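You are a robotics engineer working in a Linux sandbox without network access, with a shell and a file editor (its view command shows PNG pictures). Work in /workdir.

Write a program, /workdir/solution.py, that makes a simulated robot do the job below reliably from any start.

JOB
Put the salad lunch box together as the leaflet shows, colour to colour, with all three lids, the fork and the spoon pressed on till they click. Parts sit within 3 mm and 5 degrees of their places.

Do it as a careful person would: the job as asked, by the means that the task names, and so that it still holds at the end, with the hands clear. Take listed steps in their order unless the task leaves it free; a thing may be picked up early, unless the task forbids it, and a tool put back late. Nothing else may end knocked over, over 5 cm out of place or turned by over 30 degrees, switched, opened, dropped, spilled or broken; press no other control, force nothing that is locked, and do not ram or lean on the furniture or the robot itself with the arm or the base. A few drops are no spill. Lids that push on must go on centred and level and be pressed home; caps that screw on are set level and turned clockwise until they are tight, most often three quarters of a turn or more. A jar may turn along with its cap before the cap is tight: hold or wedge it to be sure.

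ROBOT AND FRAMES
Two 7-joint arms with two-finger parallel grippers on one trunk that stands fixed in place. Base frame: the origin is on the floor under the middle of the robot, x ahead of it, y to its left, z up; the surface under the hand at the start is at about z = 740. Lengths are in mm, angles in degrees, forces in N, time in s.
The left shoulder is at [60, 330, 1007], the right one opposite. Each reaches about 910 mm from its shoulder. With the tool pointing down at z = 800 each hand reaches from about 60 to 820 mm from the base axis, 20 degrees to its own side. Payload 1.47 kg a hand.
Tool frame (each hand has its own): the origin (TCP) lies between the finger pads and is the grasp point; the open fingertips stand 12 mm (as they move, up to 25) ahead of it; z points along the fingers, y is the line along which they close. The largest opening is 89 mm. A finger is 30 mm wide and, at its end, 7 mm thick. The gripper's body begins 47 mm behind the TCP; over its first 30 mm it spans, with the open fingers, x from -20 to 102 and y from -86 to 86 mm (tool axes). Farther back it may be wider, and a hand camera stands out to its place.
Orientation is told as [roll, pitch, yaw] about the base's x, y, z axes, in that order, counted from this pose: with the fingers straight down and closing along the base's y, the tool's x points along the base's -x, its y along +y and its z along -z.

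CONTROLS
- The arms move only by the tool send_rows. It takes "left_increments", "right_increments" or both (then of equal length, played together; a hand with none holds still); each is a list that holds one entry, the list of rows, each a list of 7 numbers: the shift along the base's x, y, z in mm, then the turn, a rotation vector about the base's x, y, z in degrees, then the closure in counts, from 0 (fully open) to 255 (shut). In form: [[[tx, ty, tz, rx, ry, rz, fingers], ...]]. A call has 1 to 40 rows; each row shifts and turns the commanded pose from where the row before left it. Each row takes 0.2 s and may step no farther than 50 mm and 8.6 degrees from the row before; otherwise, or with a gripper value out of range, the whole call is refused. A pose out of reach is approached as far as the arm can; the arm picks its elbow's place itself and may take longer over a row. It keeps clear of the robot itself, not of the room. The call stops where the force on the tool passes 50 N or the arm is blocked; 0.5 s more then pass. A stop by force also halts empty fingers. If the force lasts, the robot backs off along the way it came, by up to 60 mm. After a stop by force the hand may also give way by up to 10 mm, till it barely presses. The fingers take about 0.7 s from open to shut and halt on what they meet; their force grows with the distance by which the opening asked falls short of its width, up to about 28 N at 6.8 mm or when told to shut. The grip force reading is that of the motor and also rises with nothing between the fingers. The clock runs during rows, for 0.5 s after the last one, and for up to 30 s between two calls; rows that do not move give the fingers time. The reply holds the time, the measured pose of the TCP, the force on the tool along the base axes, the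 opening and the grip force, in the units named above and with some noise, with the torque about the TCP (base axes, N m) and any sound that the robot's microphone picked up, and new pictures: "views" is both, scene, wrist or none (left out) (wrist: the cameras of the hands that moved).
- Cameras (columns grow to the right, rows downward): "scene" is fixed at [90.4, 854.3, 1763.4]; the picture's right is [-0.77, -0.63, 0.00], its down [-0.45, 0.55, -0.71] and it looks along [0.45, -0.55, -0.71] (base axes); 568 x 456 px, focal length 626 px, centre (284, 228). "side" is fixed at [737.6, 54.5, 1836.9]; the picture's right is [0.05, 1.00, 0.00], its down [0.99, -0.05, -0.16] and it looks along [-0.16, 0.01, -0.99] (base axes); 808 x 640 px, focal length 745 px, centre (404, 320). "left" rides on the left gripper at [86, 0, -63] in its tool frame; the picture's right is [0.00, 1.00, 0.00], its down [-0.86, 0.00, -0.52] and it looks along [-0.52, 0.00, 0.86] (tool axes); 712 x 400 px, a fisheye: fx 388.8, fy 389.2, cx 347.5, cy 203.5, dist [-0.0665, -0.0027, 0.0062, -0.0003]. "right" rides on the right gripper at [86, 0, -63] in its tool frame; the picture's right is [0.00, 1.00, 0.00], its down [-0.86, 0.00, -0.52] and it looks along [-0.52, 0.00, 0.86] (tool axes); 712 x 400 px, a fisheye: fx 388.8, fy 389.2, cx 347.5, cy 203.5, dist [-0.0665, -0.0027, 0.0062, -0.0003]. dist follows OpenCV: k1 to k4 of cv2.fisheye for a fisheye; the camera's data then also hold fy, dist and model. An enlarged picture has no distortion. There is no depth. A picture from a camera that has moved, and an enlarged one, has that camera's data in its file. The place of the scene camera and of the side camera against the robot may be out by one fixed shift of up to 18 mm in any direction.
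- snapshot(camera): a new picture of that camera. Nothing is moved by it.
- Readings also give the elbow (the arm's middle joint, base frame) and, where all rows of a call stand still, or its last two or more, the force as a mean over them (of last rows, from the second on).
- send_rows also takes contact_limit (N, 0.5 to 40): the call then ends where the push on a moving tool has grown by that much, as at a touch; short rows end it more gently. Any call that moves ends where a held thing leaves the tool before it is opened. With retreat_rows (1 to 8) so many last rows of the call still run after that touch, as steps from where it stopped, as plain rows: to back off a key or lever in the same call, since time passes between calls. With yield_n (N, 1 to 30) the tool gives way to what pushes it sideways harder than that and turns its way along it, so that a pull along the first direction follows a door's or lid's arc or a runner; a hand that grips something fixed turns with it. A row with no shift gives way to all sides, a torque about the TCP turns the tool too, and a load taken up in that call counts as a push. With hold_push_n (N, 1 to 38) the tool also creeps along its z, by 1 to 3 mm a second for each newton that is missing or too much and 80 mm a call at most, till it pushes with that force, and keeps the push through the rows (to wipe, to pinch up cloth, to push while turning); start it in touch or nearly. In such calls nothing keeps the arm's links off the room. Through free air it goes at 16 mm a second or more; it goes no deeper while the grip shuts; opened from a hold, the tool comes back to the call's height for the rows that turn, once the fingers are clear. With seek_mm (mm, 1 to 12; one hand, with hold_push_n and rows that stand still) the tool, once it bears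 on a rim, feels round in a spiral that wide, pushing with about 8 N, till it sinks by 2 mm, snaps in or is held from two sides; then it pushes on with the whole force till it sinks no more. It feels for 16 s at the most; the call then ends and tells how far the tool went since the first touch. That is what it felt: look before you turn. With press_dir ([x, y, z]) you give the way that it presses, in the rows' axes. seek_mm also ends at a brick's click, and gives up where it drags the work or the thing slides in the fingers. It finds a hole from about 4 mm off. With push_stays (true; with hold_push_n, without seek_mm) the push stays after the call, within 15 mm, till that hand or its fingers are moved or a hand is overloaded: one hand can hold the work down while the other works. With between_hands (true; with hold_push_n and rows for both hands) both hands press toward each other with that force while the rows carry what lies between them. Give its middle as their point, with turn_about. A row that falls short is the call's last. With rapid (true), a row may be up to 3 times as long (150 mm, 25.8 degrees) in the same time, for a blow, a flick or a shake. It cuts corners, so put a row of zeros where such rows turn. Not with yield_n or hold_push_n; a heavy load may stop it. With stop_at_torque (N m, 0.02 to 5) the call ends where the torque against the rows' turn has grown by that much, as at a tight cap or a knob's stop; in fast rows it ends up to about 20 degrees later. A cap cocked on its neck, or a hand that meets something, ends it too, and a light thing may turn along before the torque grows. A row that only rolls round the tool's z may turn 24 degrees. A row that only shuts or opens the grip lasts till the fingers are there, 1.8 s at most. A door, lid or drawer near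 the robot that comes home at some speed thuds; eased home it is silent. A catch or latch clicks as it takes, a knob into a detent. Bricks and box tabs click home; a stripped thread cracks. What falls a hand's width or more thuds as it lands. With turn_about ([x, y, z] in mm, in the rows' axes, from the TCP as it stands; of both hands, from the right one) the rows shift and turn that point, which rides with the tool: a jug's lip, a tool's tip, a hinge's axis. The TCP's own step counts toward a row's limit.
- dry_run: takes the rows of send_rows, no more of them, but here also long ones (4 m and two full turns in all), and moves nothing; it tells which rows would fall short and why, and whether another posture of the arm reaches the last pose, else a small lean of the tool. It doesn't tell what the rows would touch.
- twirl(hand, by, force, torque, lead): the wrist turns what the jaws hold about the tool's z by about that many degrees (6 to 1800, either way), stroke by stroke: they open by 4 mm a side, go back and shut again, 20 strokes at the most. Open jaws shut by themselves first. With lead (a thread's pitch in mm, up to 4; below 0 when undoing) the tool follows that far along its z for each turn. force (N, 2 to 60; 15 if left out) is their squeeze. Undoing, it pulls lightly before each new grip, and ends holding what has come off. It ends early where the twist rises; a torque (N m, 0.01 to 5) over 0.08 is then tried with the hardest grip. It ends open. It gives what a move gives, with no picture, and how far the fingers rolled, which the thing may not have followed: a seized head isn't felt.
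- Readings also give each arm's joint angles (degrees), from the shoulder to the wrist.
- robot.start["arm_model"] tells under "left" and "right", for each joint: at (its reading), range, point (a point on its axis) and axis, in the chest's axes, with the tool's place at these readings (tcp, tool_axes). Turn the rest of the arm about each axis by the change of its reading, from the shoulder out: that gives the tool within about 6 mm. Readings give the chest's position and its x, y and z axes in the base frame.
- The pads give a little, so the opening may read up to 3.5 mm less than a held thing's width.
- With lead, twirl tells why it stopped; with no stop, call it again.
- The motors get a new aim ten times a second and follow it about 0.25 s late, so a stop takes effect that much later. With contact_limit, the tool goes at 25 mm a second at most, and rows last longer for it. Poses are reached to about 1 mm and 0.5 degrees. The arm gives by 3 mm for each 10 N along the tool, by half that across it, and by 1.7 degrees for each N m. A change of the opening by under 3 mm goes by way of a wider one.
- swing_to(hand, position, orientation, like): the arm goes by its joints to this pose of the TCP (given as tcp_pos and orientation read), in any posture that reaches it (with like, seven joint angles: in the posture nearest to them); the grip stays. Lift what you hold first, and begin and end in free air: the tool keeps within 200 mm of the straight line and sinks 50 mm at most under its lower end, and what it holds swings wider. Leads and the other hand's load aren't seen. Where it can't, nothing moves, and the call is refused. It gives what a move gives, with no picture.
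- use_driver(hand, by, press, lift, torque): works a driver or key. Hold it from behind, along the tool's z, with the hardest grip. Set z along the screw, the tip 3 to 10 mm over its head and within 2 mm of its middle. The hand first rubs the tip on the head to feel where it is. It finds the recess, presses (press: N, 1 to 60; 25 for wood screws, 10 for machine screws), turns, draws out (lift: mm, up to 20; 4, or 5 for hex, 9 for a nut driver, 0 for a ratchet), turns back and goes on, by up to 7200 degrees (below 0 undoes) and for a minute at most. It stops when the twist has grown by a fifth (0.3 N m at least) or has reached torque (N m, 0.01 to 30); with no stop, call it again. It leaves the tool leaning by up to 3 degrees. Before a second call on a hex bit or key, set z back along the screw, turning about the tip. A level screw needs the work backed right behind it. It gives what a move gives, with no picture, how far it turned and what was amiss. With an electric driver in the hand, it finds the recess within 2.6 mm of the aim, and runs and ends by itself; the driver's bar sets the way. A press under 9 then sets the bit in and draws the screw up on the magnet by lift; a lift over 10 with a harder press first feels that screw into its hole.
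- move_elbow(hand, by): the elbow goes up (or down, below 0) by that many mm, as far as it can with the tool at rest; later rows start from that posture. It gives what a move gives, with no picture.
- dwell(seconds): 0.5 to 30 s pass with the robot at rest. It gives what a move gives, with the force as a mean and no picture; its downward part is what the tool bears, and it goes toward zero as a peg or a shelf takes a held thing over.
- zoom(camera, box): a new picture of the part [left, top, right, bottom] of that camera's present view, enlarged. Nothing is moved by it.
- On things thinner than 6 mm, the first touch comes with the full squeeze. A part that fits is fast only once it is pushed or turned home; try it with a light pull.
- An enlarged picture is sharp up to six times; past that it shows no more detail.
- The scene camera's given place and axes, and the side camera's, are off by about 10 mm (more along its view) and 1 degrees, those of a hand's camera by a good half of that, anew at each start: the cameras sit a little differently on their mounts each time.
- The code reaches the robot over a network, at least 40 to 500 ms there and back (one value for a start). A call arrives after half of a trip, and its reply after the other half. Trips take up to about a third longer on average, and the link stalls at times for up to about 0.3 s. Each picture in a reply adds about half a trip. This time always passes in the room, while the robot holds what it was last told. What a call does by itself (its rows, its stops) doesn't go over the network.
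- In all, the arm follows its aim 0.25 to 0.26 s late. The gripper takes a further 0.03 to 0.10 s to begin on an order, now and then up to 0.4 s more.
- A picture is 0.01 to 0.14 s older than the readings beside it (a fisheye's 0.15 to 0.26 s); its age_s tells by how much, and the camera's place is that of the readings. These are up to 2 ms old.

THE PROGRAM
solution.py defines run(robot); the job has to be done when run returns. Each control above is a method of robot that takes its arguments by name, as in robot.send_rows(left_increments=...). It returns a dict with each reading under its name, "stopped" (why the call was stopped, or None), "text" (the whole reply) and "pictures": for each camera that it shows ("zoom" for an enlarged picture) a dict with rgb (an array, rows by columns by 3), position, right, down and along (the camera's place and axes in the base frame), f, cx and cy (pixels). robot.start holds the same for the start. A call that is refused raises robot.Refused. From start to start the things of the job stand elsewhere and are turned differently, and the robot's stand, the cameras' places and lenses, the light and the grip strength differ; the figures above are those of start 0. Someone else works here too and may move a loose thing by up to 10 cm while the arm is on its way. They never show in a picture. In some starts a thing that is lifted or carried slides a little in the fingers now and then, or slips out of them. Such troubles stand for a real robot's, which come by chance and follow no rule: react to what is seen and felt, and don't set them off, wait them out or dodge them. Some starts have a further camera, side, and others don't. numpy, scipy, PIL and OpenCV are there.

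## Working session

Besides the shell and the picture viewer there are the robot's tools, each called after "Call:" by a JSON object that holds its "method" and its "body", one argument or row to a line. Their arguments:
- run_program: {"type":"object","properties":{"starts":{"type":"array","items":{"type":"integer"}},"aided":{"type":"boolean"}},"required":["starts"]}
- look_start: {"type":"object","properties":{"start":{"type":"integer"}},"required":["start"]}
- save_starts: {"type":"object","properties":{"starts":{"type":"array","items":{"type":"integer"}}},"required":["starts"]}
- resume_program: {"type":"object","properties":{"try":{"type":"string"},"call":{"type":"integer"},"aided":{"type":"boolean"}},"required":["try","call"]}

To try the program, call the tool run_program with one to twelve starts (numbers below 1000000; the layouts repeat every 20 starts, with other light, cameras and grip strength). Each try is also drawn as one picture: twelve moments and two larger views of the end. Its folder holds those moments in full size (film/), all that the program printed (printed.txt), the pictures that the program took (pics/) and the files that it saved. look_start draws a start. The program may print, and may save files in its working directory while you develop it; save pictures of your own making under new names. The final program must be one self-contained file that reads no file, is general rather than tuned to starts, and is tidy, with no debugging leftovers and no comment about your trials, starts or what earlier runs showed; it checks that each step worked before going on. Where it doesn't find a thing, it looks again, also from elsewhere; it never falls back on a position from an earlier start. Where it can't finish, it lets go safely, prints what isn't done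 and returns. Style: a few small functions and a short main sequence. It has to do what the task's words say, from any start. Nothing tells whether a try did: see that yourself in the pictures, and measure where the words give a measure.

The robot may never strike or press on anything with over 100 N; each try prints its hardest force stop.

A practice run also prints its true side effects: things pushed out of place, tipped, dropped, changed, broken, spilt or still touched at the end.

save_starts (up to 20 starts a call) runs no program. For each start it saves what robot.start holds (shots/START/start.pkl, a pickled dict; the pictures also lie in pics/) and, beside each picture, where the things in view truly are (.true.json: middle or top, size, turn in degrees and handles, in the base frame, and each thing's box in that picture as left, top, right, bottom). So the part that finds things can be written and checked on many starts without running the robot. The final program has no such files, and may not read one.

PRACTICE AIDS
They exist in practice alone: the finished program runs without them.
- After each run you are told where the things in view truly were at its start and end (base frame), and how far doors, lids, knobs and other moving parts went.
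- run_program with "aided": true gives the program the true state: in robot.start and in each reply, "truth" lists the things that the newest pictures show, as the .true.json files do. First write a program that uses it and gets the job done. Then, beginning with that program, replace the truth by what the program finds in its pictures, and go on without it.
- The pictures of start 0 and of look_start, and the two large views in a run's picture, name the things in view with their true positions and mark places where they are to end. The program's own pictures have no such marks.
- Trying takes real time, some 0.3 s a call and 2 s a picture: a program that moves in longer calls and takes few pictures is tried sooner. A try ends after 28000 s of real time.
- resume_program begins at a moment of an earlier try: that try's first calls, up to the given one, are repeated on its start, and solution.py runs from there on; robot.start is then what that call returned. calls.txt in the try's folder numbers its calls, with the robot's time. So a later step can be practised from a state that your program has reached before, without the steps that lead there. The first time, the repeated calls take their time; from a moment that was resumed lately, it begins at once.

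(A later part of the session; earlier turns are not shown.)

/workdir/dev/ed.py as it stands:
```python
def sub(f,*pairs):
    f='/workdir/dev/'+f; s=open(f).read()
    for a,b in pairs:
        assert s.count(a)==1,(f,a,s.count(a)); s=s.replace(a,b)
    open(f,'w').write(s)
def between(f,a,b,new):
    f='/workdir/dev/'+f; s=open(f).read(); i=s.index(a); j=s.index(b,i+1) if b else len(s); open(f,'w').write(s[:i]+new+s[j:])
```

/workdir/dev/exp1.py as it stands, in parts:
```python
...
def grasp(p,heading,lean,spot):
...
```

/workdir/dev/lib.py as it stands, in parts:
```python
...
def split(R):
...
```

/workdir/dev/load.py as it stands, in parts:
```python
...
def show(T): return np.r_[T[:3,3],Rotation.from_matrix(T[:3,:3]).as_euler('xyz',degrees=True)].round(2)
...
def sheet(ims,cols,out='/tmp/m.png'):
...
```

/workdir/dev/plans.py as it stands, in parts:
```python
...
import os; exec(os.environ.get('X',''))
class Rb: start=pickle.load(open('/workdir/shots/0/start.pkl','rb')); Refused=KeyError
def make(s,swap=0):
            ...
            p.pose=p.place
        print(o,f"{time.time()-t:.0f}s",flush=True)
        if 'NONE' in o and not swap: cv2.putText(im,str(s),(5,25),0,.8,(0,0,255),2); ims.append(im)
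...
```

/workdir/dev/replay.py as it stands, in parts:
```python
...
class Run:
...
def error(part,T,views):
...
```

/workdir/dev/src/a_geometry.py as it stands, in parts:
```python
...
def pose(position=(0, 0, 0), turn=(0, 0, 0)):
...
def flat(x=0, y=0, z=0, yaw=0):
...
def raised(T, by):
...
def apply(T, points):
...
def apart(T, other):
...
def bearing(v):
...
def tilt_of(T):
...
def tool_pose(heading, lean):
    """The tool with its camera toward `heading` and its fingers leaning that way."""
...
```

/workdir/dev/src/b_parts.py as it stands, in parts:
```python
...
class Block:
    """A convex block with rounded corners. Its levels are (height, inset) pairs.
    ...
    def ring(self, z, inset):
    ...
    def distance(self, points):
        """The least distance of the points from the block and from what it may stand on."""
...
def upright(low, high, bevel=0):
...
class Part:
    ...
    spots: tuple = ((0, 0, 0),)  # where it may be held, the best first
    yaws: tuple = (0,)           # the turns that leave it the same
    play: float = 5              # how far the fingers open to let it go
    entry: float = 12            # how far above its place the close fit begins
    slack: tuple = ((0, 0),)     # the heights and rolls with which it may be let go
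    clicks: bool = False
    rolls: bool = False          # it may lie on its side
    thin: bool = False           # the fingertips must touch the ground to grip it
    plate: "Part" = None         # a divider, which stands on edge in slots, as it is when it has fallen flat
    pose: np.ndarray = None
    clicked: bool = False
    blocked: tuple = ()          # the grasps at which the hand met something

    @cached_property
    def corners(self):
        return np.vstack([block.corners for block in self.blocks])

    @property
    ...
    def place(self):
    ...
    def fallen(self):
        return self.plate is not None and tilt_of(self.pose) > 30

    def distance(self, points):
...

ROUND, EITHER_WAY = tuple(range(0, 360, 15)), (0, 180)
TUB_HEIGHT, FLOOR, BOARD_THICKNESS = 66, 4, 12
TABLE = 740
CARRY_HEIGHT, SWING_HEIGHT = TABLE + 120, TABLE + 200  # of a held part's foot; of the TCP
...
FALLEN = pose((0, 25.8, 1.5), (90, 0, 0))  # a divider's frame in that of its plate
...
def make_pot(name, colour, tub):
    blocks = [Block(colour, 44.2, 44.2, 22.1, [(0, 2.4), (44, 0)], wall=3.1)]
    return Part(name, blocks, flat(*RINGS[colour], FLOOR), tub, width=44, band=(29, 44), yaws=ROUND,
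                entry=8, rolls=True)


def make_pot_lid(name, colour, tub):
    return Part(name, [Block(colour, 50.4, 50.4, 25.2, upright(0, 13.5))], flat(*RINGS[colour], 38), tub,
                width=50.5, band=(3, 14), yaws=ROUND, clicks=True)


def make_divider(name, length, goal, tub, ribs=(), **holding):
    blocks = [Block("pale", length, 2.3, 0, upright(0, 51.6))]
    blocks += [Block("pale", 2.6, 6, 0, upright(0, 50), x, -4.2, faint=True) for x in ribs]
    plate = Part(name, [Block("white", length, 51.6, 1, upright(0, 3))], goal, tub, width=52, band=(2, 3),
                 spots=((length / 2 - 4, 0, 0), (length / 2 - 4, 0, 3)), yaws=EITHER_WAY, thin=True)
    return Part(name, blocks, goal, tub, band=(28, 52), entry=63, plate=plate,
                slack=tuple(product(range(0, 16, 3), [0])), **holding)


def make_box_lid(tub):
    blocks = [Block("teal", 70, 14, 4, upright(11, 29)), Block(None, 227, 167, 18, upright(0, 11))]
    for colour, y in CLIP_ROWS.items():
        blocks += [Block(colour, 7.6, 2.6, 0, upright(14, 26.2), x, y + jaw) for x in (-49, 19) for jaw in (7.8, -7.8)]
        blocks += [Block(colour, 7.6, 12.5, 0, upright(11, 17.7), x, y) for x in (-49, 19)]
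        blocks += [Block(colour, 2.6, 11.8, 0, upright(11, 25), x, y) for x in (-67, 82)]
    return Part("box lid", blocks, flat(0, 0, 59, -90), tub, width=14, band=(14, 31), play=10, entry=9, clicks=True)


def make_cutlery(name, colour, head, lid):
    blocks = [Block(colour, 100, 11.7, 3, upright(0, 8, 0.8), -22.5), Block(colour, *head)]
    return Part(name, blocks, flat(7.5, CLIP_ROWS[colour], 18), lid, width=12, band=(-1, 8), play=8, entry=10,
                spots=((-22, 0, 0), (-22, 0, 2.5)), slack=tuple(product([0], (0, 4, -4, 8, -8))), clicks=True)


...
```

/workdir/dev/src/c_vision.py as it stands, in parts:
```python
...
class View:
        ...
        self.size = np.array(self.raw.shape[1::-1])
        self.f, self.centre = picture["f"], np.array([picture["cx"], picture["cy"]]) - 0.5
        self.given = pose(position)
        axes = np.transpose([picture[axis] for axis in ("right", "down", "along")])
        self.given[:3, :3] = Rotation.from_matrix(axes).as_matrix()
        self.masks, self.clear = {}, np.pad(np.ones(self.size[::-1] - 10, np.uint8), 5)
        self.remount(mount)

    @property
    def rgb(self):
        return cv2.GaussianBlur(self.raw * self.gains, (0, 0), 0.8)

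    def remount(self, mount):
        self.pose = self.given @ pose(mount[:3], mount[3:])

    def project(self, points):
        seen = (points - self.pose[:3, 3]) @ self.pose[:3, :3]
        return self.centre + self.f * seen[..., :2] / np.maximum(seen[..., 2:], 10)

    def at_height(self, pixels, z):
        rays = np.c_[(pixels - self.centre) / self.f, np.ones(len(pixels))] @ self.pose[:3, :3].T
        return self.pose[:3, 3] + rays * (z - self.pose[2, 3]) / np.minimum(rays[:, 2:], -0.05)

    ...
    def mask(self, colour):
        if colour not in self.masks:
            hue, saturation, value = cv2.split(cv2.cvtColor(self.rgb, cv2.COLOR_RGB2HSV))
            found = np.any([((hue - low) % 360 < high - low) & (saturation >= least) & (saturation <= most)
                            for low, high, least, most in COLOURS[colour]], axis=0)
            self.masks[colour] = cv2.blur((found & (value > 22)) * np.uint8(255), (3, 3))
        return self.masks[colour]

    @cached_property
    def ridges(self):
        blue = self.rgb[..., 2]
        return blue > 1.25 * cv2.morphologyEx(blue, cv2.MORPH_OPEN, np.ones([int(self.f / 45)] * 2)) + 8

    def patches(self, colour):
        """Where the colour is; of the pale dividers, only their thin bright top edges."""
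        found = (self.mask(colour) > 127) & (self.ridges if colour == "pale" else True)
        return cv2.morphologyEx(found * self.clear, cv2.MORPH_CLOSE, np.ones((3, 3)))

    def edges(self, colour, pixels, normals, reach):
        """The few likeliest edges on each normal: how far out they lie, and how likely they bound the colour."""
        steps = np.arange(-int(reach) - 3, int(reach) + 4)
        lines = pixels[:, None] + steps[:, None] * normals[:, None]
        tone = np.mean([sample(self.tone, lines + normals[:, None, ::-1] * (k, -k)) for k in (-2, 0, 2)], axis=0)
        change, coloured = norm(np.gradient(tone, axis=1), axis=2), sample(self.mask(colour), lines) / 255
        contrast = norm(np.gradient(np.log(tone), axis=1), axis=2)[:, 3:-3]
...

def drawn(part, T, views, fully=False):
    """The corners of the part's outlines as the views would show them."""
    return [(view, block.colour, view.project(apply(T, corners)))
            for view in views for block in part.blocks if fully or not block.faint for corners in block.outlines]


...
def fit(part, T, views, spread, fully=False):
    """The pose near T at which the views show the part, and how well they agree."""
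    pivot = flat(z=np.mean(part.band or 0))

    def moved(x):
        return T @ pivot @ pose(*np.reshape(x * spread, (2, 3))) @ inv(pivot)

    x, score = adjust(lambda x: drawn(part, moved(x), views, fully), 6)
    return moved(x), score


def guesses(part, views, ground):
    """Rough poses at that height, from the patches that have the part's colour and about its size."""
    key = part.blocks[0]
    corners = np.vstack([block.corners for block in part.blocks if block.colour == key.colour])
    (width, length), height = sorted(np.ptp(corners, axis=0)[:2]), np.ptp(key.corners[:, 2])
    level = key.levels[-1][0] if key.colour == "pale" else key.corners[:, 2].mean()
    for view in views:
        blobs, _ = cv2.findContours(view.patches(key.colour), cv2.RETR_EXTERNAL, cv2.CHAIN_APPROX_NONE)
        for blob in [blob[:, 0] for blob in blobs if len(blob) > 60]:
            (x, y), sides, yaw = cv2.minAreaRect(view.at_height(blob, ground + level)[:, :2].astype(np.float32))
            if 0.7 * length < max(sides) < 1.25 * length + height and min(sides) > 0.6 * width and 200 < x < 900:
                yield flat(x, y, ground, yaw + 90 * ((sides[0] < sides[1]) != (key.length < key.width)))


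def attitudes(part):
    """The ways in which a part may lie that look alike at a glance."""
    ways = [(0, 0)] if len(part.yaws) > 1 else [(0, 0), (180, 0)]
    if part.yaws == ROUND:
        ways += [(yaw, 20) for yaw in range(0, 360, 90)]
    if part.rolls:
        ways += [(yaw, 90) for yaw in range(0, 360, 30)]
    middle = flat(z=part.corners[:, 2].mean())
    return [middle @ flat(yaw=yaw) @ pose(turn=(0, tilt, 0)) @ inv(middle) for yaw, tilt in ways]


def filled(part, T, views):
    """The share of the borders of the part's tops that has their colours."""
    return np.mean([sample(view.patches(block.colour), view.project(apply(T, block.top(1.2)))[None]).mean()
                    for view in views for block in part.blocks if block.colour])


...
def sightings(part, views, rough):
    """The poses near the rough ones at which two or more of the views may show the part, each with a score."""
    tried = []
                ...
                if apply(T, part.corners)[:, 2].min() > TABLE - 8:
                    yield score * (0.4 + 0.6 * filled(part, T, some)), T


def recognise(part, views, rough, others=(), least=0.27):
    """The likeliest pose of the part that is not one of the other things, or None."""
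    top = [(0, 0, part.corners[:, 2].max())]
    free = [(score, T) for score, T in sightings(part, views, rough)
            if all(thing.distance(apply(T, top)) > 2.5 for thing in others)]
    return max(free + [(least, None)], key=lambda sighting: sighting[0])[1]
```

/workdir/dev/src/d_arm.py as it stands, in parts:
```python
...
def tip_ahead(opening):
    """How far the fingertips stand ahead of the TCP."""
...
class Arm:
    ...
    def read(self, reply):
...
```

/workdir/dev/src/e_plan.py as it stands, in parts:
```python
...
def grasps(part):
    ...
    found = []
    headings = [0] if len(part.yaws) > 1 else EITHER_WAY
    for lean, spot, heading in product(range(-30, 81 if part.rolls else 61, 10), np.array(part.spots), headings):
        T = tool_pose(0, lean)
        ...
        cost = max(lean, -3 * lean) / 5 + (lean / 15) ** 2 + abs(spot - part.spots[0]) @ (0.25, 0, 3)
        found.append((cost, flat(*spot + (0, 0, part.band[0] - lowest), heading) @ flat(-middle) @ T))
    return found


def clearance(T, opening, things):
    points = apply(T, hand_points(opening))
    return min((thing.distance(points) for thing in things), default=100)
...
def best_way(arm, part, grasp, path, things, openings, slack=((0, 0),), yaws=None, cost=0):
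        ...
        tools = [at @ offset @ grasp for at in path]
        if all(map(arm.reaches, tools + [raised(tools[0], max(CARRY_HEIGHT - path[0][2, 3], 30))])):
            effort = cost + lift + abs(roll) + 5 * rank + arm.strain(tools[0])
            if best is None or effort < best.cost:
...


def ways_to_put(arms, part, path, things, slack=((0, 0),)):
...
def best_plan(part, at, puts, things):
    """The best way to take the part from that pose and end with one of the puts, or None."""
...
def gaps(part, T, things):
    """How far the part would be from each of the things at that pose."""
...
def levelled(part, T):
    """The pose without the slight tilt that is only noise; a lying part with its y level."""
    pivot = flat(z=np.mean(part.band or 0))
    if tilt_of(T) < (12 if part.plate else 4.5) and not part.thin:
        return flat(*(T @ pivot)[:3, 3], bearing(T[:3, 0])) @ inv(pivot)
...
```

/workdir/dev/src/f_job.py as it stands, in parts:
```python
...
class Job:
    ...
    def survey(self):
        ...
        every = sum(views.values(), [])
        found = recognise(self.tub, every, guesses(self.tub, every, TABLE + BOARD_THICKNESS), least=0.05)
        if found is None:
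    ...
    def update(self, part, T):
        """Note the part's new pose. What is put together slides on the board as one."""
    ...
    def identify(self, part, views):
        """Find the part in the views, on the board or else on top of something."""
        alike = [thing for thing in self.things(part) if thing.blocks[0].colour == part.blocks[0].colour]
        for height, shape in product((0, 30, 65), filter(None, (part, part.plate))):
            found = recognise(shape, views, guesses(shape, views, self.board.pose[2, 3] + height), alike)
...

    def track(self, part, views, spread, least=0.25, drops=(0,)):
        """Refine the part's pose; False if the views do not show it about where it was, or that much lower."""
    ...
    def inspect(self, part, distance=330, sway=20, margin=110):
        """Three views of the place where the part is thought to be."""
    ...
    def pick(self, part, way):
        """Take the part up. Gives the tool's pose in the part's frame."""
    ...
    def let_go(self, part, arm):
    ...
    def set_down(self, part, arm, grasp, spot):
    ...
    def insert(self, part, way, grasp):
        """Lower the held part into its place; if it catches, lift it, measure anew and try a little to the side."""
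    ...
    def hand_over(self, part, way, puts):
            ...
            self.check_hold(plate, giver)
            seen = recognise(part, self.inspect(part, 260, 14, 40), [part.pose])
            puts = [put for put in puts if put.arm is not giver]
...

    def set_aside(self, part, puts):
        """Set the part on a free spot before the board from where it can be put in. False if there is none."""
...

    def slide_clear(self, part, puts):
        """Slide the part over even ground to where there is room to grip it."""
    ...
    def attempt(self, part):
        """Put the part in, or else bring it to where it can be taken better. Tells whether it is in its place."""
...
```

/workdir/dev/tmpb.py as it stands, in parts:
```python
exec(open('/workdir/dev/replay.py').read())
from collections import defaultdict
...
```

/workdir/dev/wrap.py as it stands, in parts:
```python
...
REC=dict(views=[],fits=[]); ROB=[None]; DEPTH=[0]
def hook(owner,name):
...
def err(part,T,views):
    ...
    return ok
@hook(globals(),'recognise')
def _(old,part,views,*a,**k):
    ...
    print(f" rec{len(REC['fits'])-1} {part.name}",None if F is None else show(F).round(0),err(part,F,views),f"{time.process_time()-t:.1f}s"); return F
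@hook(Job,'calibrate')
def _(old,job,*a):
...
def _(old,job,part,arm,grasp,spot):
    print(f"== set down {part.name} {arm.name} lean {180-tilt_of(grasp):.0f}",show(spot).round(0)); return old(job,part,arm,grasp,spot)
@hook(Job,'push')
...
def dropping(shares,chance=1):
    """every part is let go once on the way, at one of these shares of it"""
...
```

View /tmp/m.png

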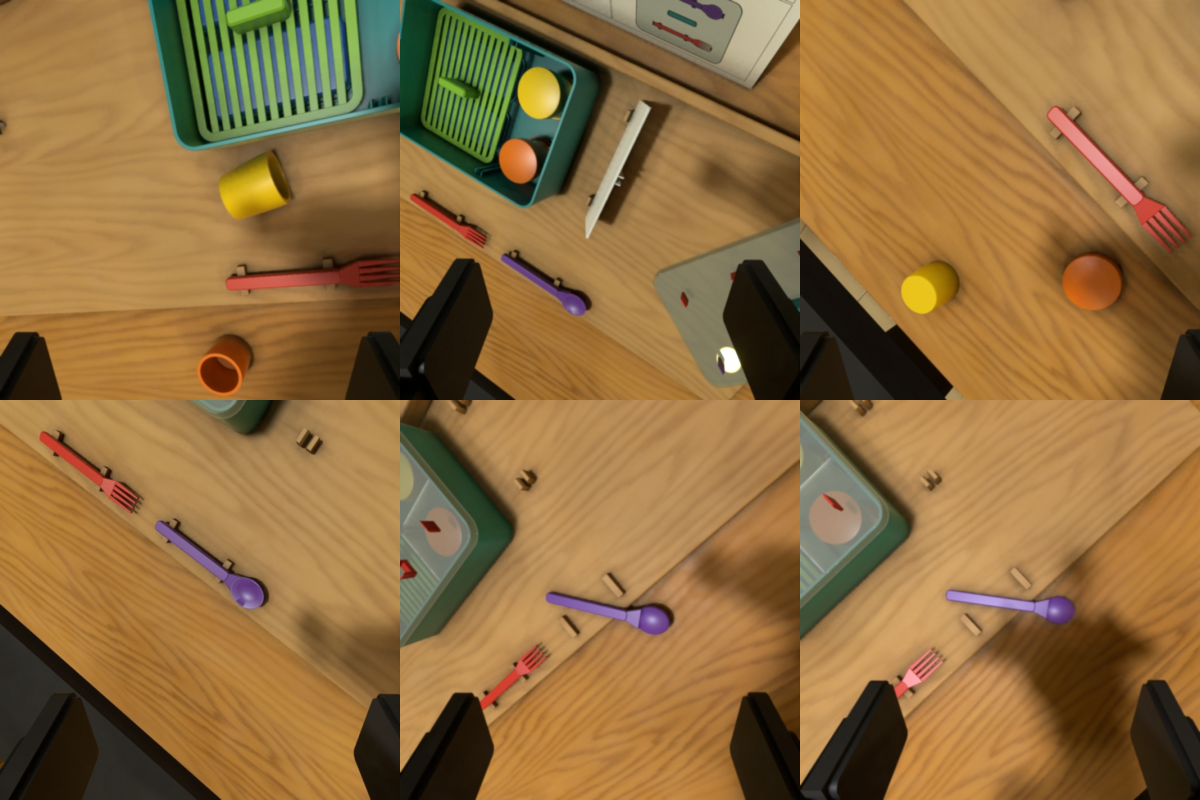

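```bash
cd /workdir/dev; cp -r src src_v4; cat > tmpa.py <<'EOF'
from ed import *
sub('src/b_parts.py',('''    @cached_property
    def outlines(self):
        """The sets of corners whose hulls show as edges: the whole block, its top, its opening."""
        return [self.corners, *map(self.top, sorted({0, self.wall}))] if self.colour else []
''','''    @cached_property
    def from_above(self):
        """The sets of corners whose hulls show as edges: the whole block, its top, its opening."""
        return [self.corners, *map(self.top, sorted({0, self.wall}))]

    @cached_property
    def from_below(self):
        return [self.corners, self.ring(*self.levels[0])]
'''),
('tilt_of(self.pose) > 30','tilt_of(self.pose) > 50'),
('spots=((-22, 0, 0), (-22, 0, 2.5)), slack=tuple(product([0], (0, 4, -4, 8, -8))), clicks=True)',
 'spots=tuple(product([-22], [0], (0, 2.5, 5))), slack=tuple(product([0], (0, 4, -4, 8, -8))),\n                clicks=True)'))
sub('src/c_vision.py',('''    return [(view, block.colour, view.project(apply(T, corners)))
            for view in views for block in part.blocks if fully or not block.faint for corners in block.outlines]
''','''    blocks = [block for block in part.blocks if block.colour and (fully or not block.faint)]
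    return [(view, block.colour, view.project(apply(T, corners))) for view, block in product(views, blocks)
            for corners in (block.from_below if overturned else block.from_above)]
'''),
('def drawn(part, T, views, fully=False):','def drawn(part, T, views, fully=False, overturned=False):'),
('drawn(part, moved(x), views, fully), 6)','drawn(part, moved(x), views, fully, tilt_of(T) > 135), 6)'),
('''    ways = [(0, 0)] if len(part.yaws) > 1 else [(0, 0), (180, 0)]
    if part.yaws == ROUND:
        ways += [(yaw, 20) for yaw in range(0, 360, 90)]
    if part.rolls:
        ways += [(yaw, 90) for yaw in range(0, 360, 30)]
    middle = flat(z=part.corners[:, 2].mean())
    return [middle @ flat(yaw=yaw) @ pose(turn=(0, tilt, 0)) @ inv(middle) for yaw, tilt in ways]
''','''    ways = list(product([0] if len(part.yaws) > 1 else EITHER_WAY, (0, 25, -25) if part.plate else [0]))
    if part.yaws == ROUND:
        ways += [(yaw, 20) for yaw in range(0, 360, 90)]
    if part.rolls:
        ways += [(yaw, 90) for yaw in range(0, 360, 30)] + [(0, 180)]
    pivot = flat(z=part.telltale)
    return [pivot @ flat(yaw=yaw) @ pose(turn=(tilt, 0, 0)) @ inv(pivot) for yaw, tilt in ways]
'''),
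('''    level = key.levels[-1][0] if key.colour == "pale" else key.corners[:, 2].mean()
''',''),
('''            (x, y), sides, yaw = cv2.minAreaRect(view.at_height(blob, ground + level)[:, :2].astype(np.float32))
''','''            (x, y), sides, yaw = cv2.minAreaRect(np.float32(view.at_height(blob, ground + part.telltale)[:, :2]))
'''))
sub('src/b_parts.py',('''    @property
    def fallen(self):''','''    @property
    def telltale(self):
        """The height of the patch of colour by which it is spotted."""
        return self.band[1] if self.plate else self.blocks[0].corners[:, 2].mean()

    @property
    def fallen(self):'''))
sub('src/e_plan.py',('''@ flat(-middle) @ T))
    return found
''','''@ flat(-middle) @ T))
    if part.rolls:
        reach = flat(z=10 - tip_ahead(part.width))
        found += [(60, flat(z=25) @ tool_pose(0, lean) @ reach) for lean in range(90, 271, 15)]
    return found
'''))
between('src/f_job.py','    def set_aside(','    def slide_clear(','''    def stages(self, part, puts):
        """Poses on free spots before the board from which the part can be put in; then those where it can be righted."""
        things = self.things(part)
        front = apply(self.board.pose, (-235 - np.ptp(part.corners[:, 1]) / 2, 0, -BOARD_THICKNESS))
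        spots = [flat(*front + (0, y, 0), bearing(part.place[:3, 0])) for y in range(-400, 401, 50)]
        good = []
        for spot in sorted(spots, key=lambda spot: apart(spot, part.pose)):
            if gaps(part, spot, self.things(part, self.board)).min() > 20 and best_plan(part, spot, puts, things):
                good.append(spot)
                yield spot
        for spot in good[:4] * part.rolls:
            righted = ways_to_put(self.arms, part, [spot], things)
            lying = [spot @ flat(yaw=yaw) @ LYING for yaw in range(0, 360, 60)]
            yield from (T for T in lying if best_plan(part, T, righted, things))

    def set_aside(self, part, puts):
        """Set the part down where it can be taken better. False if there is no way to."""
        things = self.things(part)
        for spot in self.stages(part, puts):
            plan = best_plan(part, part.pose, ways_to_put(self.arms, part, [spot], things), things)
            if plan:
                try:
                    self.set_down(part, plan.put.arm, self.pick(part, plan.pick), spot @ plan.put.offset)
                finally:
                    self.let_go(part, plan.put.arm)
                return True
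        return False

''')
sub('src/b_parts.py',('''TOUCH = ''','''LYING = pose((-22, 0, 20), (0, 87, 0))     # a pot on its side
TOUCH = '''))
EOF
python3 tmpa.py
cat > cases.py <<'EOF'
"""re-identify a part from recorded views and plan what comes next: run:fit ..."""
exec(open('/workdir/dev/replay.py').read())
class Fake:
    start=pickle.load(open('/workdir/shots/0/start.pkl','rb')); Refused=KeyError
for a in sys.argv[1:]:
    n,k=a.split(':'); r=Run(n.replace('_','_start')); f=r.rec['fits'][int(k)]; vs=r.views(f['views']); job=Job(Fake)
    tubs=[g['F'] for g in r.rec['fits'][:int(k)] if g['name']=='tub' and g.get('score',0)>.3] or [r.rec['fits'][0]['F']]
    job.tub.pose=job.board.pose=job.rail.pose=tubs[-1]
    i=max(i for i,p in enumerate(job.parts) if p.name==f['name']); part=job.parts[i]
    for j,p in enumerate(job.parts): p.pose=p.place if j<i else r.rec['fits'][j+1]['F']
    job.done=job.parts[:i]; t=time.time()
    if not job.identify(part,vs): print(a,part.name,'NOT SEEN'); continue
    print(a,part.name,show(part.pose).round(),'tilt',round(tilt_of(part.pose)),'err',error(part,part.pose,vs),f'{time.time()-t:.0f}s',end=' -> ')
    puts=ways_to_put(job.arms,part,[part.place],job.things(part),part.slack); t=time.time()
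    job.pick=lambda part,way:(print('pick',way.arm.name,show(part.pose@way.offset@way.grasp@DOWN).round(),end=' '),way.grasp)[1]
    job.set_down=lambda part,arm,g,spot:print('set down',show(spot).round(),'tool',show(spot@g@DOWN).round(),end=' ')
    job.let_go=job.search=job.secure=lambda *a:None; job.push=lambda *a:print('push',a[1:],end=' ')
    job.transfer=lambda part,plan:(job.pick(part,plan.pick),print('direct',round(plan.cost),end=' '))
    job.hand_over=lambda part,way,puts:(job.pick(part.plate,way),print('hand over',end=' '))
    try: job.attempt(part)
    except Trouble as e: print(e,end=' ')
    print(f'{time.time()-t:.0f}s')
EOF
python3 cases.py 023_140:49 023_142:90 023_153:46 023_152:117 023_148:87 023_143:46 023_142:46 023_143:86 023_143:94 022_138:73 022_138:77
```

```text
023_140:49 crouton pot [607. 202. 772.  -0. -88. 104.] tilt 88 err [0.25 0.2  0.38 0.   0.67] 4s -> there is no way to take the crouton pot 85s
023_142:90 long divider [682. -46. 759.  98.   0.   0.] tilt 98 err [  3.99 -14.53 -24.57   0.06  72.54] 0s -> pick right [ 610.  -75.  778.   -8.   -0. -180.] hand over 0s
023_153:46 crouton pot [329.  46. 783. 180.  -1.  -2.] tilt 179 err [-0.98  0.7  -1.02  0.   -0.61] 2s -> pick left [ 335.   56.  765.    1.  -60. -123.] set down [492.  62. 760.   0. -87.  -0.] tool [474.  62. 772.  -0.  33.  -0.] 43s
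023_152:117 spoon [ 466.  -21.  749.    0.    0. -141.] tilt 0 err [  -0.25    0.02   -3.06    0.   -180.  ] 1s -> pick left [ 483.   -7.  778.   -0.    0. -141.] direct 37 2s
023_148:87 long divider [677. -96. 758.  98.   0.   0.] tilt 98 err [ -1.09 -13.51 -25.27   0.16  71.16] 1s -> pick left [ 609. -125.  781.   -9.   20.  177.] hand over 1s
023_143:46 crouton pot [393. 230. 759.  -0. -87. -80.] tilt 87 err [-0.22  0.31 -0.3   0.   -0.35] 5s -> pick left [383. 283. 770.  -0.  37. 100.] direct 57 2s
023_142:46 crouton pot [438. 157. 746.  -0. -21.   0.] tilt 21 err [-0.17  0.33 -0.21  0.   -0.37] 4s -> pick right [416. 154. 798. -20. -29.  69.] direct 17 1s
023_143:86 long divider [ 679. -144.  752.    0.    0.   -0.] tilt 0 err [-0.06  1.42 -0.31 -0.03 -9.  ] 2s -> pick right [ 677. -147.  807.   -0.  -10.   -0.] direct 7 0s
023_143:94 short divider [662. 377. 751.   0.   0.  90.] tilt 0 err [-1.97  0.49 -1.24 -0.08 -9.  ] 1s -> pick left [662. 374. 807.  -0. -20.  90.] direct 31 1s
022_138:73 long divider [ 678. -147.  759.   78.   -0.  180.] tilt 78 err [  0.02   2.64   3.08  -0.17 -23.69] 1s -> pick right [ 742. -127.  789.   18.  -49.  -14.] hand over 1s
022_138:77 long divider [ 676. -155.  759.   84.   -5.  176.] tilt 84 err [ -2.12   2.14   2.43 -47.78  -9.86] 4s -> pick right [ 616. -127.  791.   -6.    5.  175.] hand over 1s
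```

```bash
cd /workdir/dev; cat > tmpb.py <<'EOF'
exec(open('/workdir/dev/replay.py').read())
ims=[]
for n,k in (('023_start142',90),('023_start148',87)):
    r=Run(n); f=r.rec['fits'][k]; vs=r.views(f['views']); p=PARTS[f['name']]
    print([show(g).round() for g in guesses(p,vs,752)],[show(g).round() for g in guesses(p.plate,vs,752)])
    print([(round(s,2),show(T).round()) for s,T in sightings(p.plate,vs,guesses(p.plate,vs,752))])
    for v in vs:
        c=v.project(f['F'][None,:3,3])[0].astype(int); im=np.clip(v.rgb[...,::-1],0,255).astype(np.uint8); m=im.copy(); m[v.patches('pale')>0]=(255,0,255)
        ims+=[cv2.getRectSubPix(x,(320,320),tuple(map(float,c))) for x in (m,)]
sheet(ims,3)
EOF
python3 tmpb.py
```

```text
[] [array([ 617., -262.,  752.,    0.,    0.,  146.]), array([ 597., -269.,  752.,    0.,    0.,  146.]), array([678., -74., 752.,   0.,   0.,   1.]), array([650.,  78., 752.,   0.,   0., 162.])]
[(np.float64(0.29), array([682., -71., 754.,   8.,   0.,   0.])), (np.float64(0.03), array([646.,  84., 745.,  -1.,   1., 166.]))]
[] [array([ 625., -297.,  752.,    0.,    0.,   19.]), array([677., -25., 752.,   0.,   0., 155.]), array([ 621., -292.,  752.,    0.,    0.,   21.]), array([ 677., -123.,  752.,    0.,    0.,    0.]), array([669.,  15., 752.,   0.,   0., 170.])]
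[(np.float64(0.05), array([677., -21., 754.,  -1.,  -1., 159.])), (np.float64(0.33), array([ 680., -121.,  753.,    8.,    0.,    0.])), (np.float64(0.14), array([680.,  17., 749.,  -4.,   1., 180.]))]
```

View /tmp/m.png

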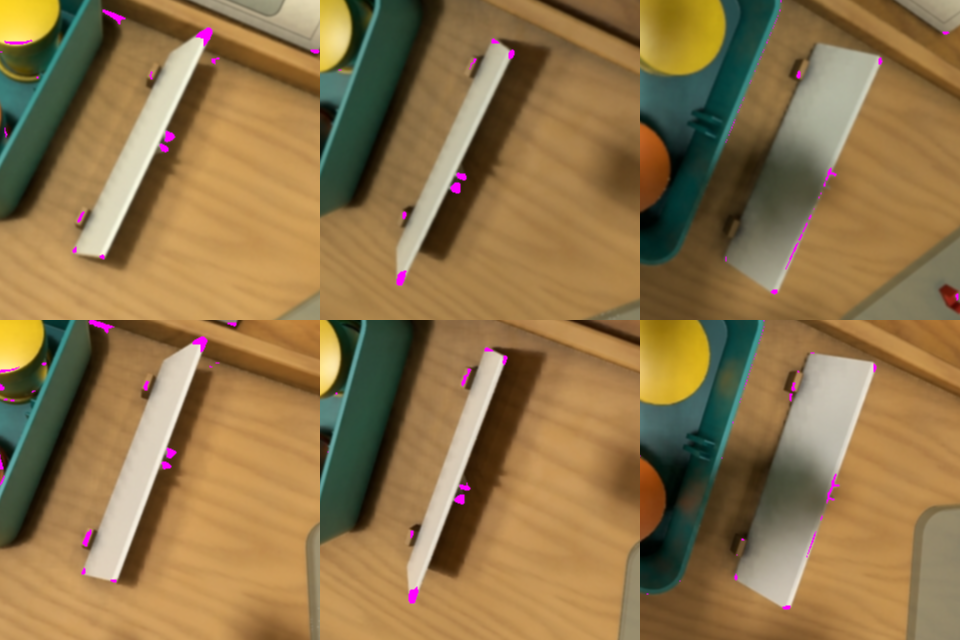

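```bash
cd /workdir/dev; cat > tmpa.py <<'EOF'
from ed import *
sub('src/b_parts.py',
('''    plate: "Part" = None         # a divider, which stands on edge in slots, as it is when it has fallen flat
''','''    tilts: tuple = ((0, 0),)     # the yaws and tilts in which it looks much the same
    guises: tuple = ()           # of a divider: how it looks when it leans, and when it lies flat
'''),
('''    @property
    def telltale(self):''','''    @property
    def plate(self):
        return self.guises[-1] if self.guises else None

    @property
    def telltale(self):'''),
('''ROUND, EITHER_WAY = tuple(range(0, 360, 15)), (0, 180)
''','''ROUND, EITHER_WAY = tuple(range(0, 360, 15)), (0, 180)
TIPPED = ((0, 0), *product(ROUND[::6], [20]))
'''),
('entry=8, rolls=True)','entry=8, rolls=True, tilts=(*TIPPED, *product(ROUND[::2], [90]), (0, 180)))'),
('band=(3, 14), yaws=ROUND, clicks=True)','band=(3, 14), yaws=ROUND, clicks=True, tilts=TIPPED)'))
between('src/b_parts.py','def make_divider','def make_box_lid','''def make_divider(name, length, goal, tub, ribs=(), **holding):
    def blocks(colour):
        return [Block(colour, length, 2.3, 0, upright(0, 51.6)),
                *[Block(colour, 2.6, 6, 0, upright(0, 50), x, -4.2, faint=True) for x in ribs]]

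    leaning = Part(name, blocks("white"), band=(0, 52), tilts=tuple(product([0], (25, -25, 50, -50))), **holding)
    plate = Part(name, [Block("white", length, 51.6, 1, upright(0, 3))], goal, tub, width=52, band=(2, 3),
                 spots=((length / 2 - 4, 0, 0), (length / 2 - 4, 0, 3)), yaws=EITHER_WAY, thin=True)
    return Part(name, blocks("pale"), goal, tub, band=(28, 52), entry=63, guises=(leaning, plate),
                slack=tuple(product(range(0, 16, 3), [0])), **holding)


''')
between('src/c_vision.py','def attitudes','def filled','''def attitudes(part):
    """The ways in which a part may lie that look alike at a glance."""
    pivot = flat(z=part.telltale)
    return [pivot @ flat(yaw=heading + yaw) @ pose(turn=(tilt, 0, 0)) @ inv(pivot)
            for heading, (yaw, tilt) in product(part.headings, part.tilts)]


''')
sub('src/b_parts.py',('''    @property
    def plate(self):''','''    @property
    def headings(self):
        return (0,) if len(self.yaws) > 1 else EITHER_WAY

    @property
    def plate(self):'''))
sub('src/e_plan.py',('''    headings = [0] if len(part.yaws) > 1 else EITHER_WAY
    for lean, spot, heading in product(range(-30, 81 if part.rolls else 61, 10), np.array(part.spots), headings):''',
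'''    for lean, spot, heading in product(range(-30, 81 if part.rolls else 61, 10), np.array(part.spots), part.headings):'''),
('''for lean in range(90, 271, 15)]
''','''for lean in range(90, 271, 15)]
        found += [(80, flat(z=22) @ pose(turn=(roll, 0, 0)) @ reach) for roll in (90, -90)]
'''),
('''        if all(map(arm.reaches, tools + [raised(tools[0], max(CARRY_HEIGHT - path[0][2, 3], 30))])):
''','''        above = max(CARRY_HEIGHT - path[0][2, 3], 30)
        if tilt_of(tools[0]) > 105 and all(map(arm.reaches, tools + [raised(tools[0], above)])):
'''))
sub('src/c_vision.py',('yield score * (0.4 + 0.6 * filled(part, T, some)), T','yield score * (0.4 + 0.6 * filled(part, T, some)), T @ FALLEN if part.thin else T'))
between('src/c_vision.py','def recognise',None,'''def likeliest(seen, least=0.27):
    """The pose with the best score, or None."""
    return max([*seen, (least, None)], key=lambda sighting: sighting[0])[1]
''')
between('src/f_job.py','        for height, shape in product((0, 30, 65)','    def track(','''        top = [(0, 0, part.corners[:, 2].max())]
        for ground, shapes in product(self.board.pose[2, 3] + np.array([0, 30, 65]), ([part], part.guises)):
            found = likeliest((score, T) for shape in shapes
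                              for score, T in sightings(shape, views, guesses(shape, views, ground))
                              if all(thing.distance(apply(T, top)) > 2.5 for thing in alike))
            if found is not None:
                self.update(part, levelled(part, found))
                return True
        return False

''')
sub('src/f_job.py',('recognise(self.tub, every, guesses(self.tub, every, TABLE + BOARD_THICKNESS), least=0.05)','likeliest(sightings(self.tub, every, guesses(self.tub, every, TABLE + BOARD_THICKNESS)), least=0.05)'),
('recognise(part, self.inspect(part, 260, 14, 40), [part.pose])','likeliest(sightings(part, self.inspect(part, 260, 14, 40), [part.pose]))'))
sub('src/e_plan.py',(' and not part.thin:',':'))
between('wrap.py',"@hook(globals(),'recognise')","@hook(Job,'calibrate')",'''@hook(Job,'identify')
def _(old,job,part,views):
    if not REC['fits']: REC['fits'].append(dict(name='tub',T=None,F=job.tub.pose,views=[]))
    t=time.process_time(); ok=old(job,part,views); F=part.pose if ok else None
    REC['fits'].append(dict(name=part.name,T=None,F=F,views=[v.id for v in views]))
    print(f" rec{len(REC['fits'])-1} {part.name}",None if F is None else show(F).round(0),err(part,F,views),f"{time.process_time()-t:.1f}s"); return ok
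''')
EOF
python3 tmpa.py; python3 cases.py 023_140:49 023_142:90 023_153:46 023_148:87 023_143:46 023_143:86 023_143:94 022_138:73 022_138:77
```

```text
023_140:49 crouton pot [607. 202. 772.  -0. -88. 104.] tilt 88 err [0.25 0.2  0.38 0.   0.67] 3s -> pick left [612. 181. 787.  -2.   0.  14.] set down [ 481.  143.  760.   87.   15. -151.] tool [ 468.  159.  774.   -3.   15. -151.] 24s
023_142:90 long divider [ 677.  -47.  759.  -25.   -0. -180.] tilt 25 err [  -0.87   -0.93    2.44 -179.99   -0.15] 11s -> 0s
023_153:46 crouton pot [329.  46. 783. 180.  -1.  -2.] tilt 179 err [-0.98  0.7  -1.02  0.   -0.61] 2s -> pick left [ 335.   56.  765.    1.  -60. -123.] set down [492.  62. 760.   0. -87.  -0.] tool [474.  62. 772.  -0.  33.  -0.] 27s
023_148:87 long divider [ 678.  -97.  758.  -26.   -0. -180.] tilt 26 err [  -0.14   -0.34    1.8  -179.91   -1.14] 16s -> pick right [ 680. -118.  809.   26.    9.    4.] direct 37 0s
023_143:46 crouton pot [393. 230. 759.  -0. -87. -80.] tilt 87 err [-0.22  0.31 -0.3   0.   -0.35] 6s -> pick left [383. 283. 770.  -0.  37. 100.] direct 57 1s
023_143:86 long divider [ 679. -144.  752.    0.    0.   -0.] tilt 0 err [-0.06  1.42 -0.31 -0.03 -9.  ] 1s -> pick right [ 677. -147.  807.   -0.  -10.   -0.] direct 7 0s
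023_143:94 short divider [662. 377. 751.   0.   0.  90.] tilt 0 err [-1.97  0.49 -1.24 -0.08 -9.  ] 1s -> pick left [662. 374. 807.  -0. -20.  90.] direct 31 2s
022_138:73 long divider [ 678. -147.  759.   78.   -0.  180.] tilt 78 err [  0.02   2.64   3.08  -0.17 -23.69] 8s -> pick right [ 742. -127.  789.   18.  -49.  -14.] hand over 0s
022_138:77 long divider [ 676. -155.  759.   84.   -5.  176.] tilt 84 err [ -2.12   2.14   2.43 -47.78  -9.86] 20s -> pick right [ 616. -127.  791.   -6.    5.  175.] hand over 1s
```

```bash
cd /workdir/dev; cat > tmpa.py <<'EOF'
from ed import *
between('src/b_parts.py','def make_divider','def make_box_lid','''def make_divider(name, length, goal, tub, ribs=(), **holding):
    channel = [Block("pale", 2.6, 6, 0, upright(0, 50), x, -4.2, faint=True) for x in ribs]
    shaded, lit = ([Block(colour, length, 2.3, 0, upright(0, 51.6)), *channel] for colour in ("pale", "white"))
    leaning = Part(name, lit, band=(0, 52), tilts=tuple(product([0], (25, -25, 50, -50))), **holding)
    plate = Part(name, [Block("white", length, 51.6, 1, upright(0, 3))], goal, tub, width=52, band=(2, 3),
                 spots=((length / 2 - 4, 0, 0), (length / 2 - 4, 0, 3)), yaws=EITHER_WAY, thin=True)
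    return Part(name, shaded, goal, tub, band=(28, 52), entry=63, guises=(leaning, plate),
                slack=tuple(product(range(0, 16, 3), [0])), **holding)


''')
EOF
python3 tmpa.py; python3 cases.py 023_142:90 023_142:94 023_142:97 023_148:87 022_138:73 019_62:1 020_69:1
cat > ../solution.py <<'EOF'
import sys; sys.path.insert(0,'/workdir/dev')
from wrap import *
run=dropping([0.3,0.5,0.7,0.85,1],0.7)
EOF
```

```text
023_142:90 long divider [677. -47. 759.  25.   0.   0.] tilt 25 err [-0.89 -0.92  2.41  0.01 -0.04] 14s -> pick right [673. -73. 808.  26. -18.  -9.] direct 10 0s
023_142:94 long divider [677. -47. 759.  25.   0.  -0.] tilt 25 err [-0.85 -0.83  2.25 -0.01 -0.06] 7s -> pick right [673. -73. 808.  26. -18.  -9.] direct 10 0s
023_142:97 long divider [677. -47. 758.  25.   0.  -0.] tilt 25 err [-0.79 -0.98  1.88 -0.02  0.06] 9s -> pick right [673. -74. 808.  26. -18.  -9.] direct 10 0s
023_148:87 long divider [678. -97. 758.  26.   0.   0.] tilt 26 err [-0.06 -0.33  1.7   0.09 -1.03] 13s -> pick right [ 676. -124.  806.   26.   -9.   -4.] direct 7 0s
022_138:73 long divider [ 678. -147.  759.   78.   -0.  180.] tilt 78 err [  0.02   2.64   3.08  -0.17 -23.69] 8s -> pick right [ 742. -127.  789.   18.  -49.  -14.] hand over 1sTraceback (most recent call last):
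  File "/workdir/dev/cases.py", line 10, in <module>
    for j,p in enumerate(job.parts): p.pose=p.place if j<i else r.rec['fits'][j+1]['F']
                                            ^^^^^^^
  File "/workdir/dev/src/b_parts.py", line 91, in place
    return self.base.pose @ self.goal
           ~~~~~~~~~~~~~~~^~~~~~~~~~~
ValueError: matmul: Input operand 0 does not have enough dimensions (has 0, gufunc core with signature (n?,k),(k,m?)->(n?,m?) requires 1)
```

```bash
cd /workdir; sed -i 's/,0.7)$/,0.45)/' solution.py; cat solution.py
```

```text
import sys; sys.path.insert(0,'/workdir/dev')
from wrap import *
run=dropping([0.3,0.5,0.7,0.85,1],0.45)
```

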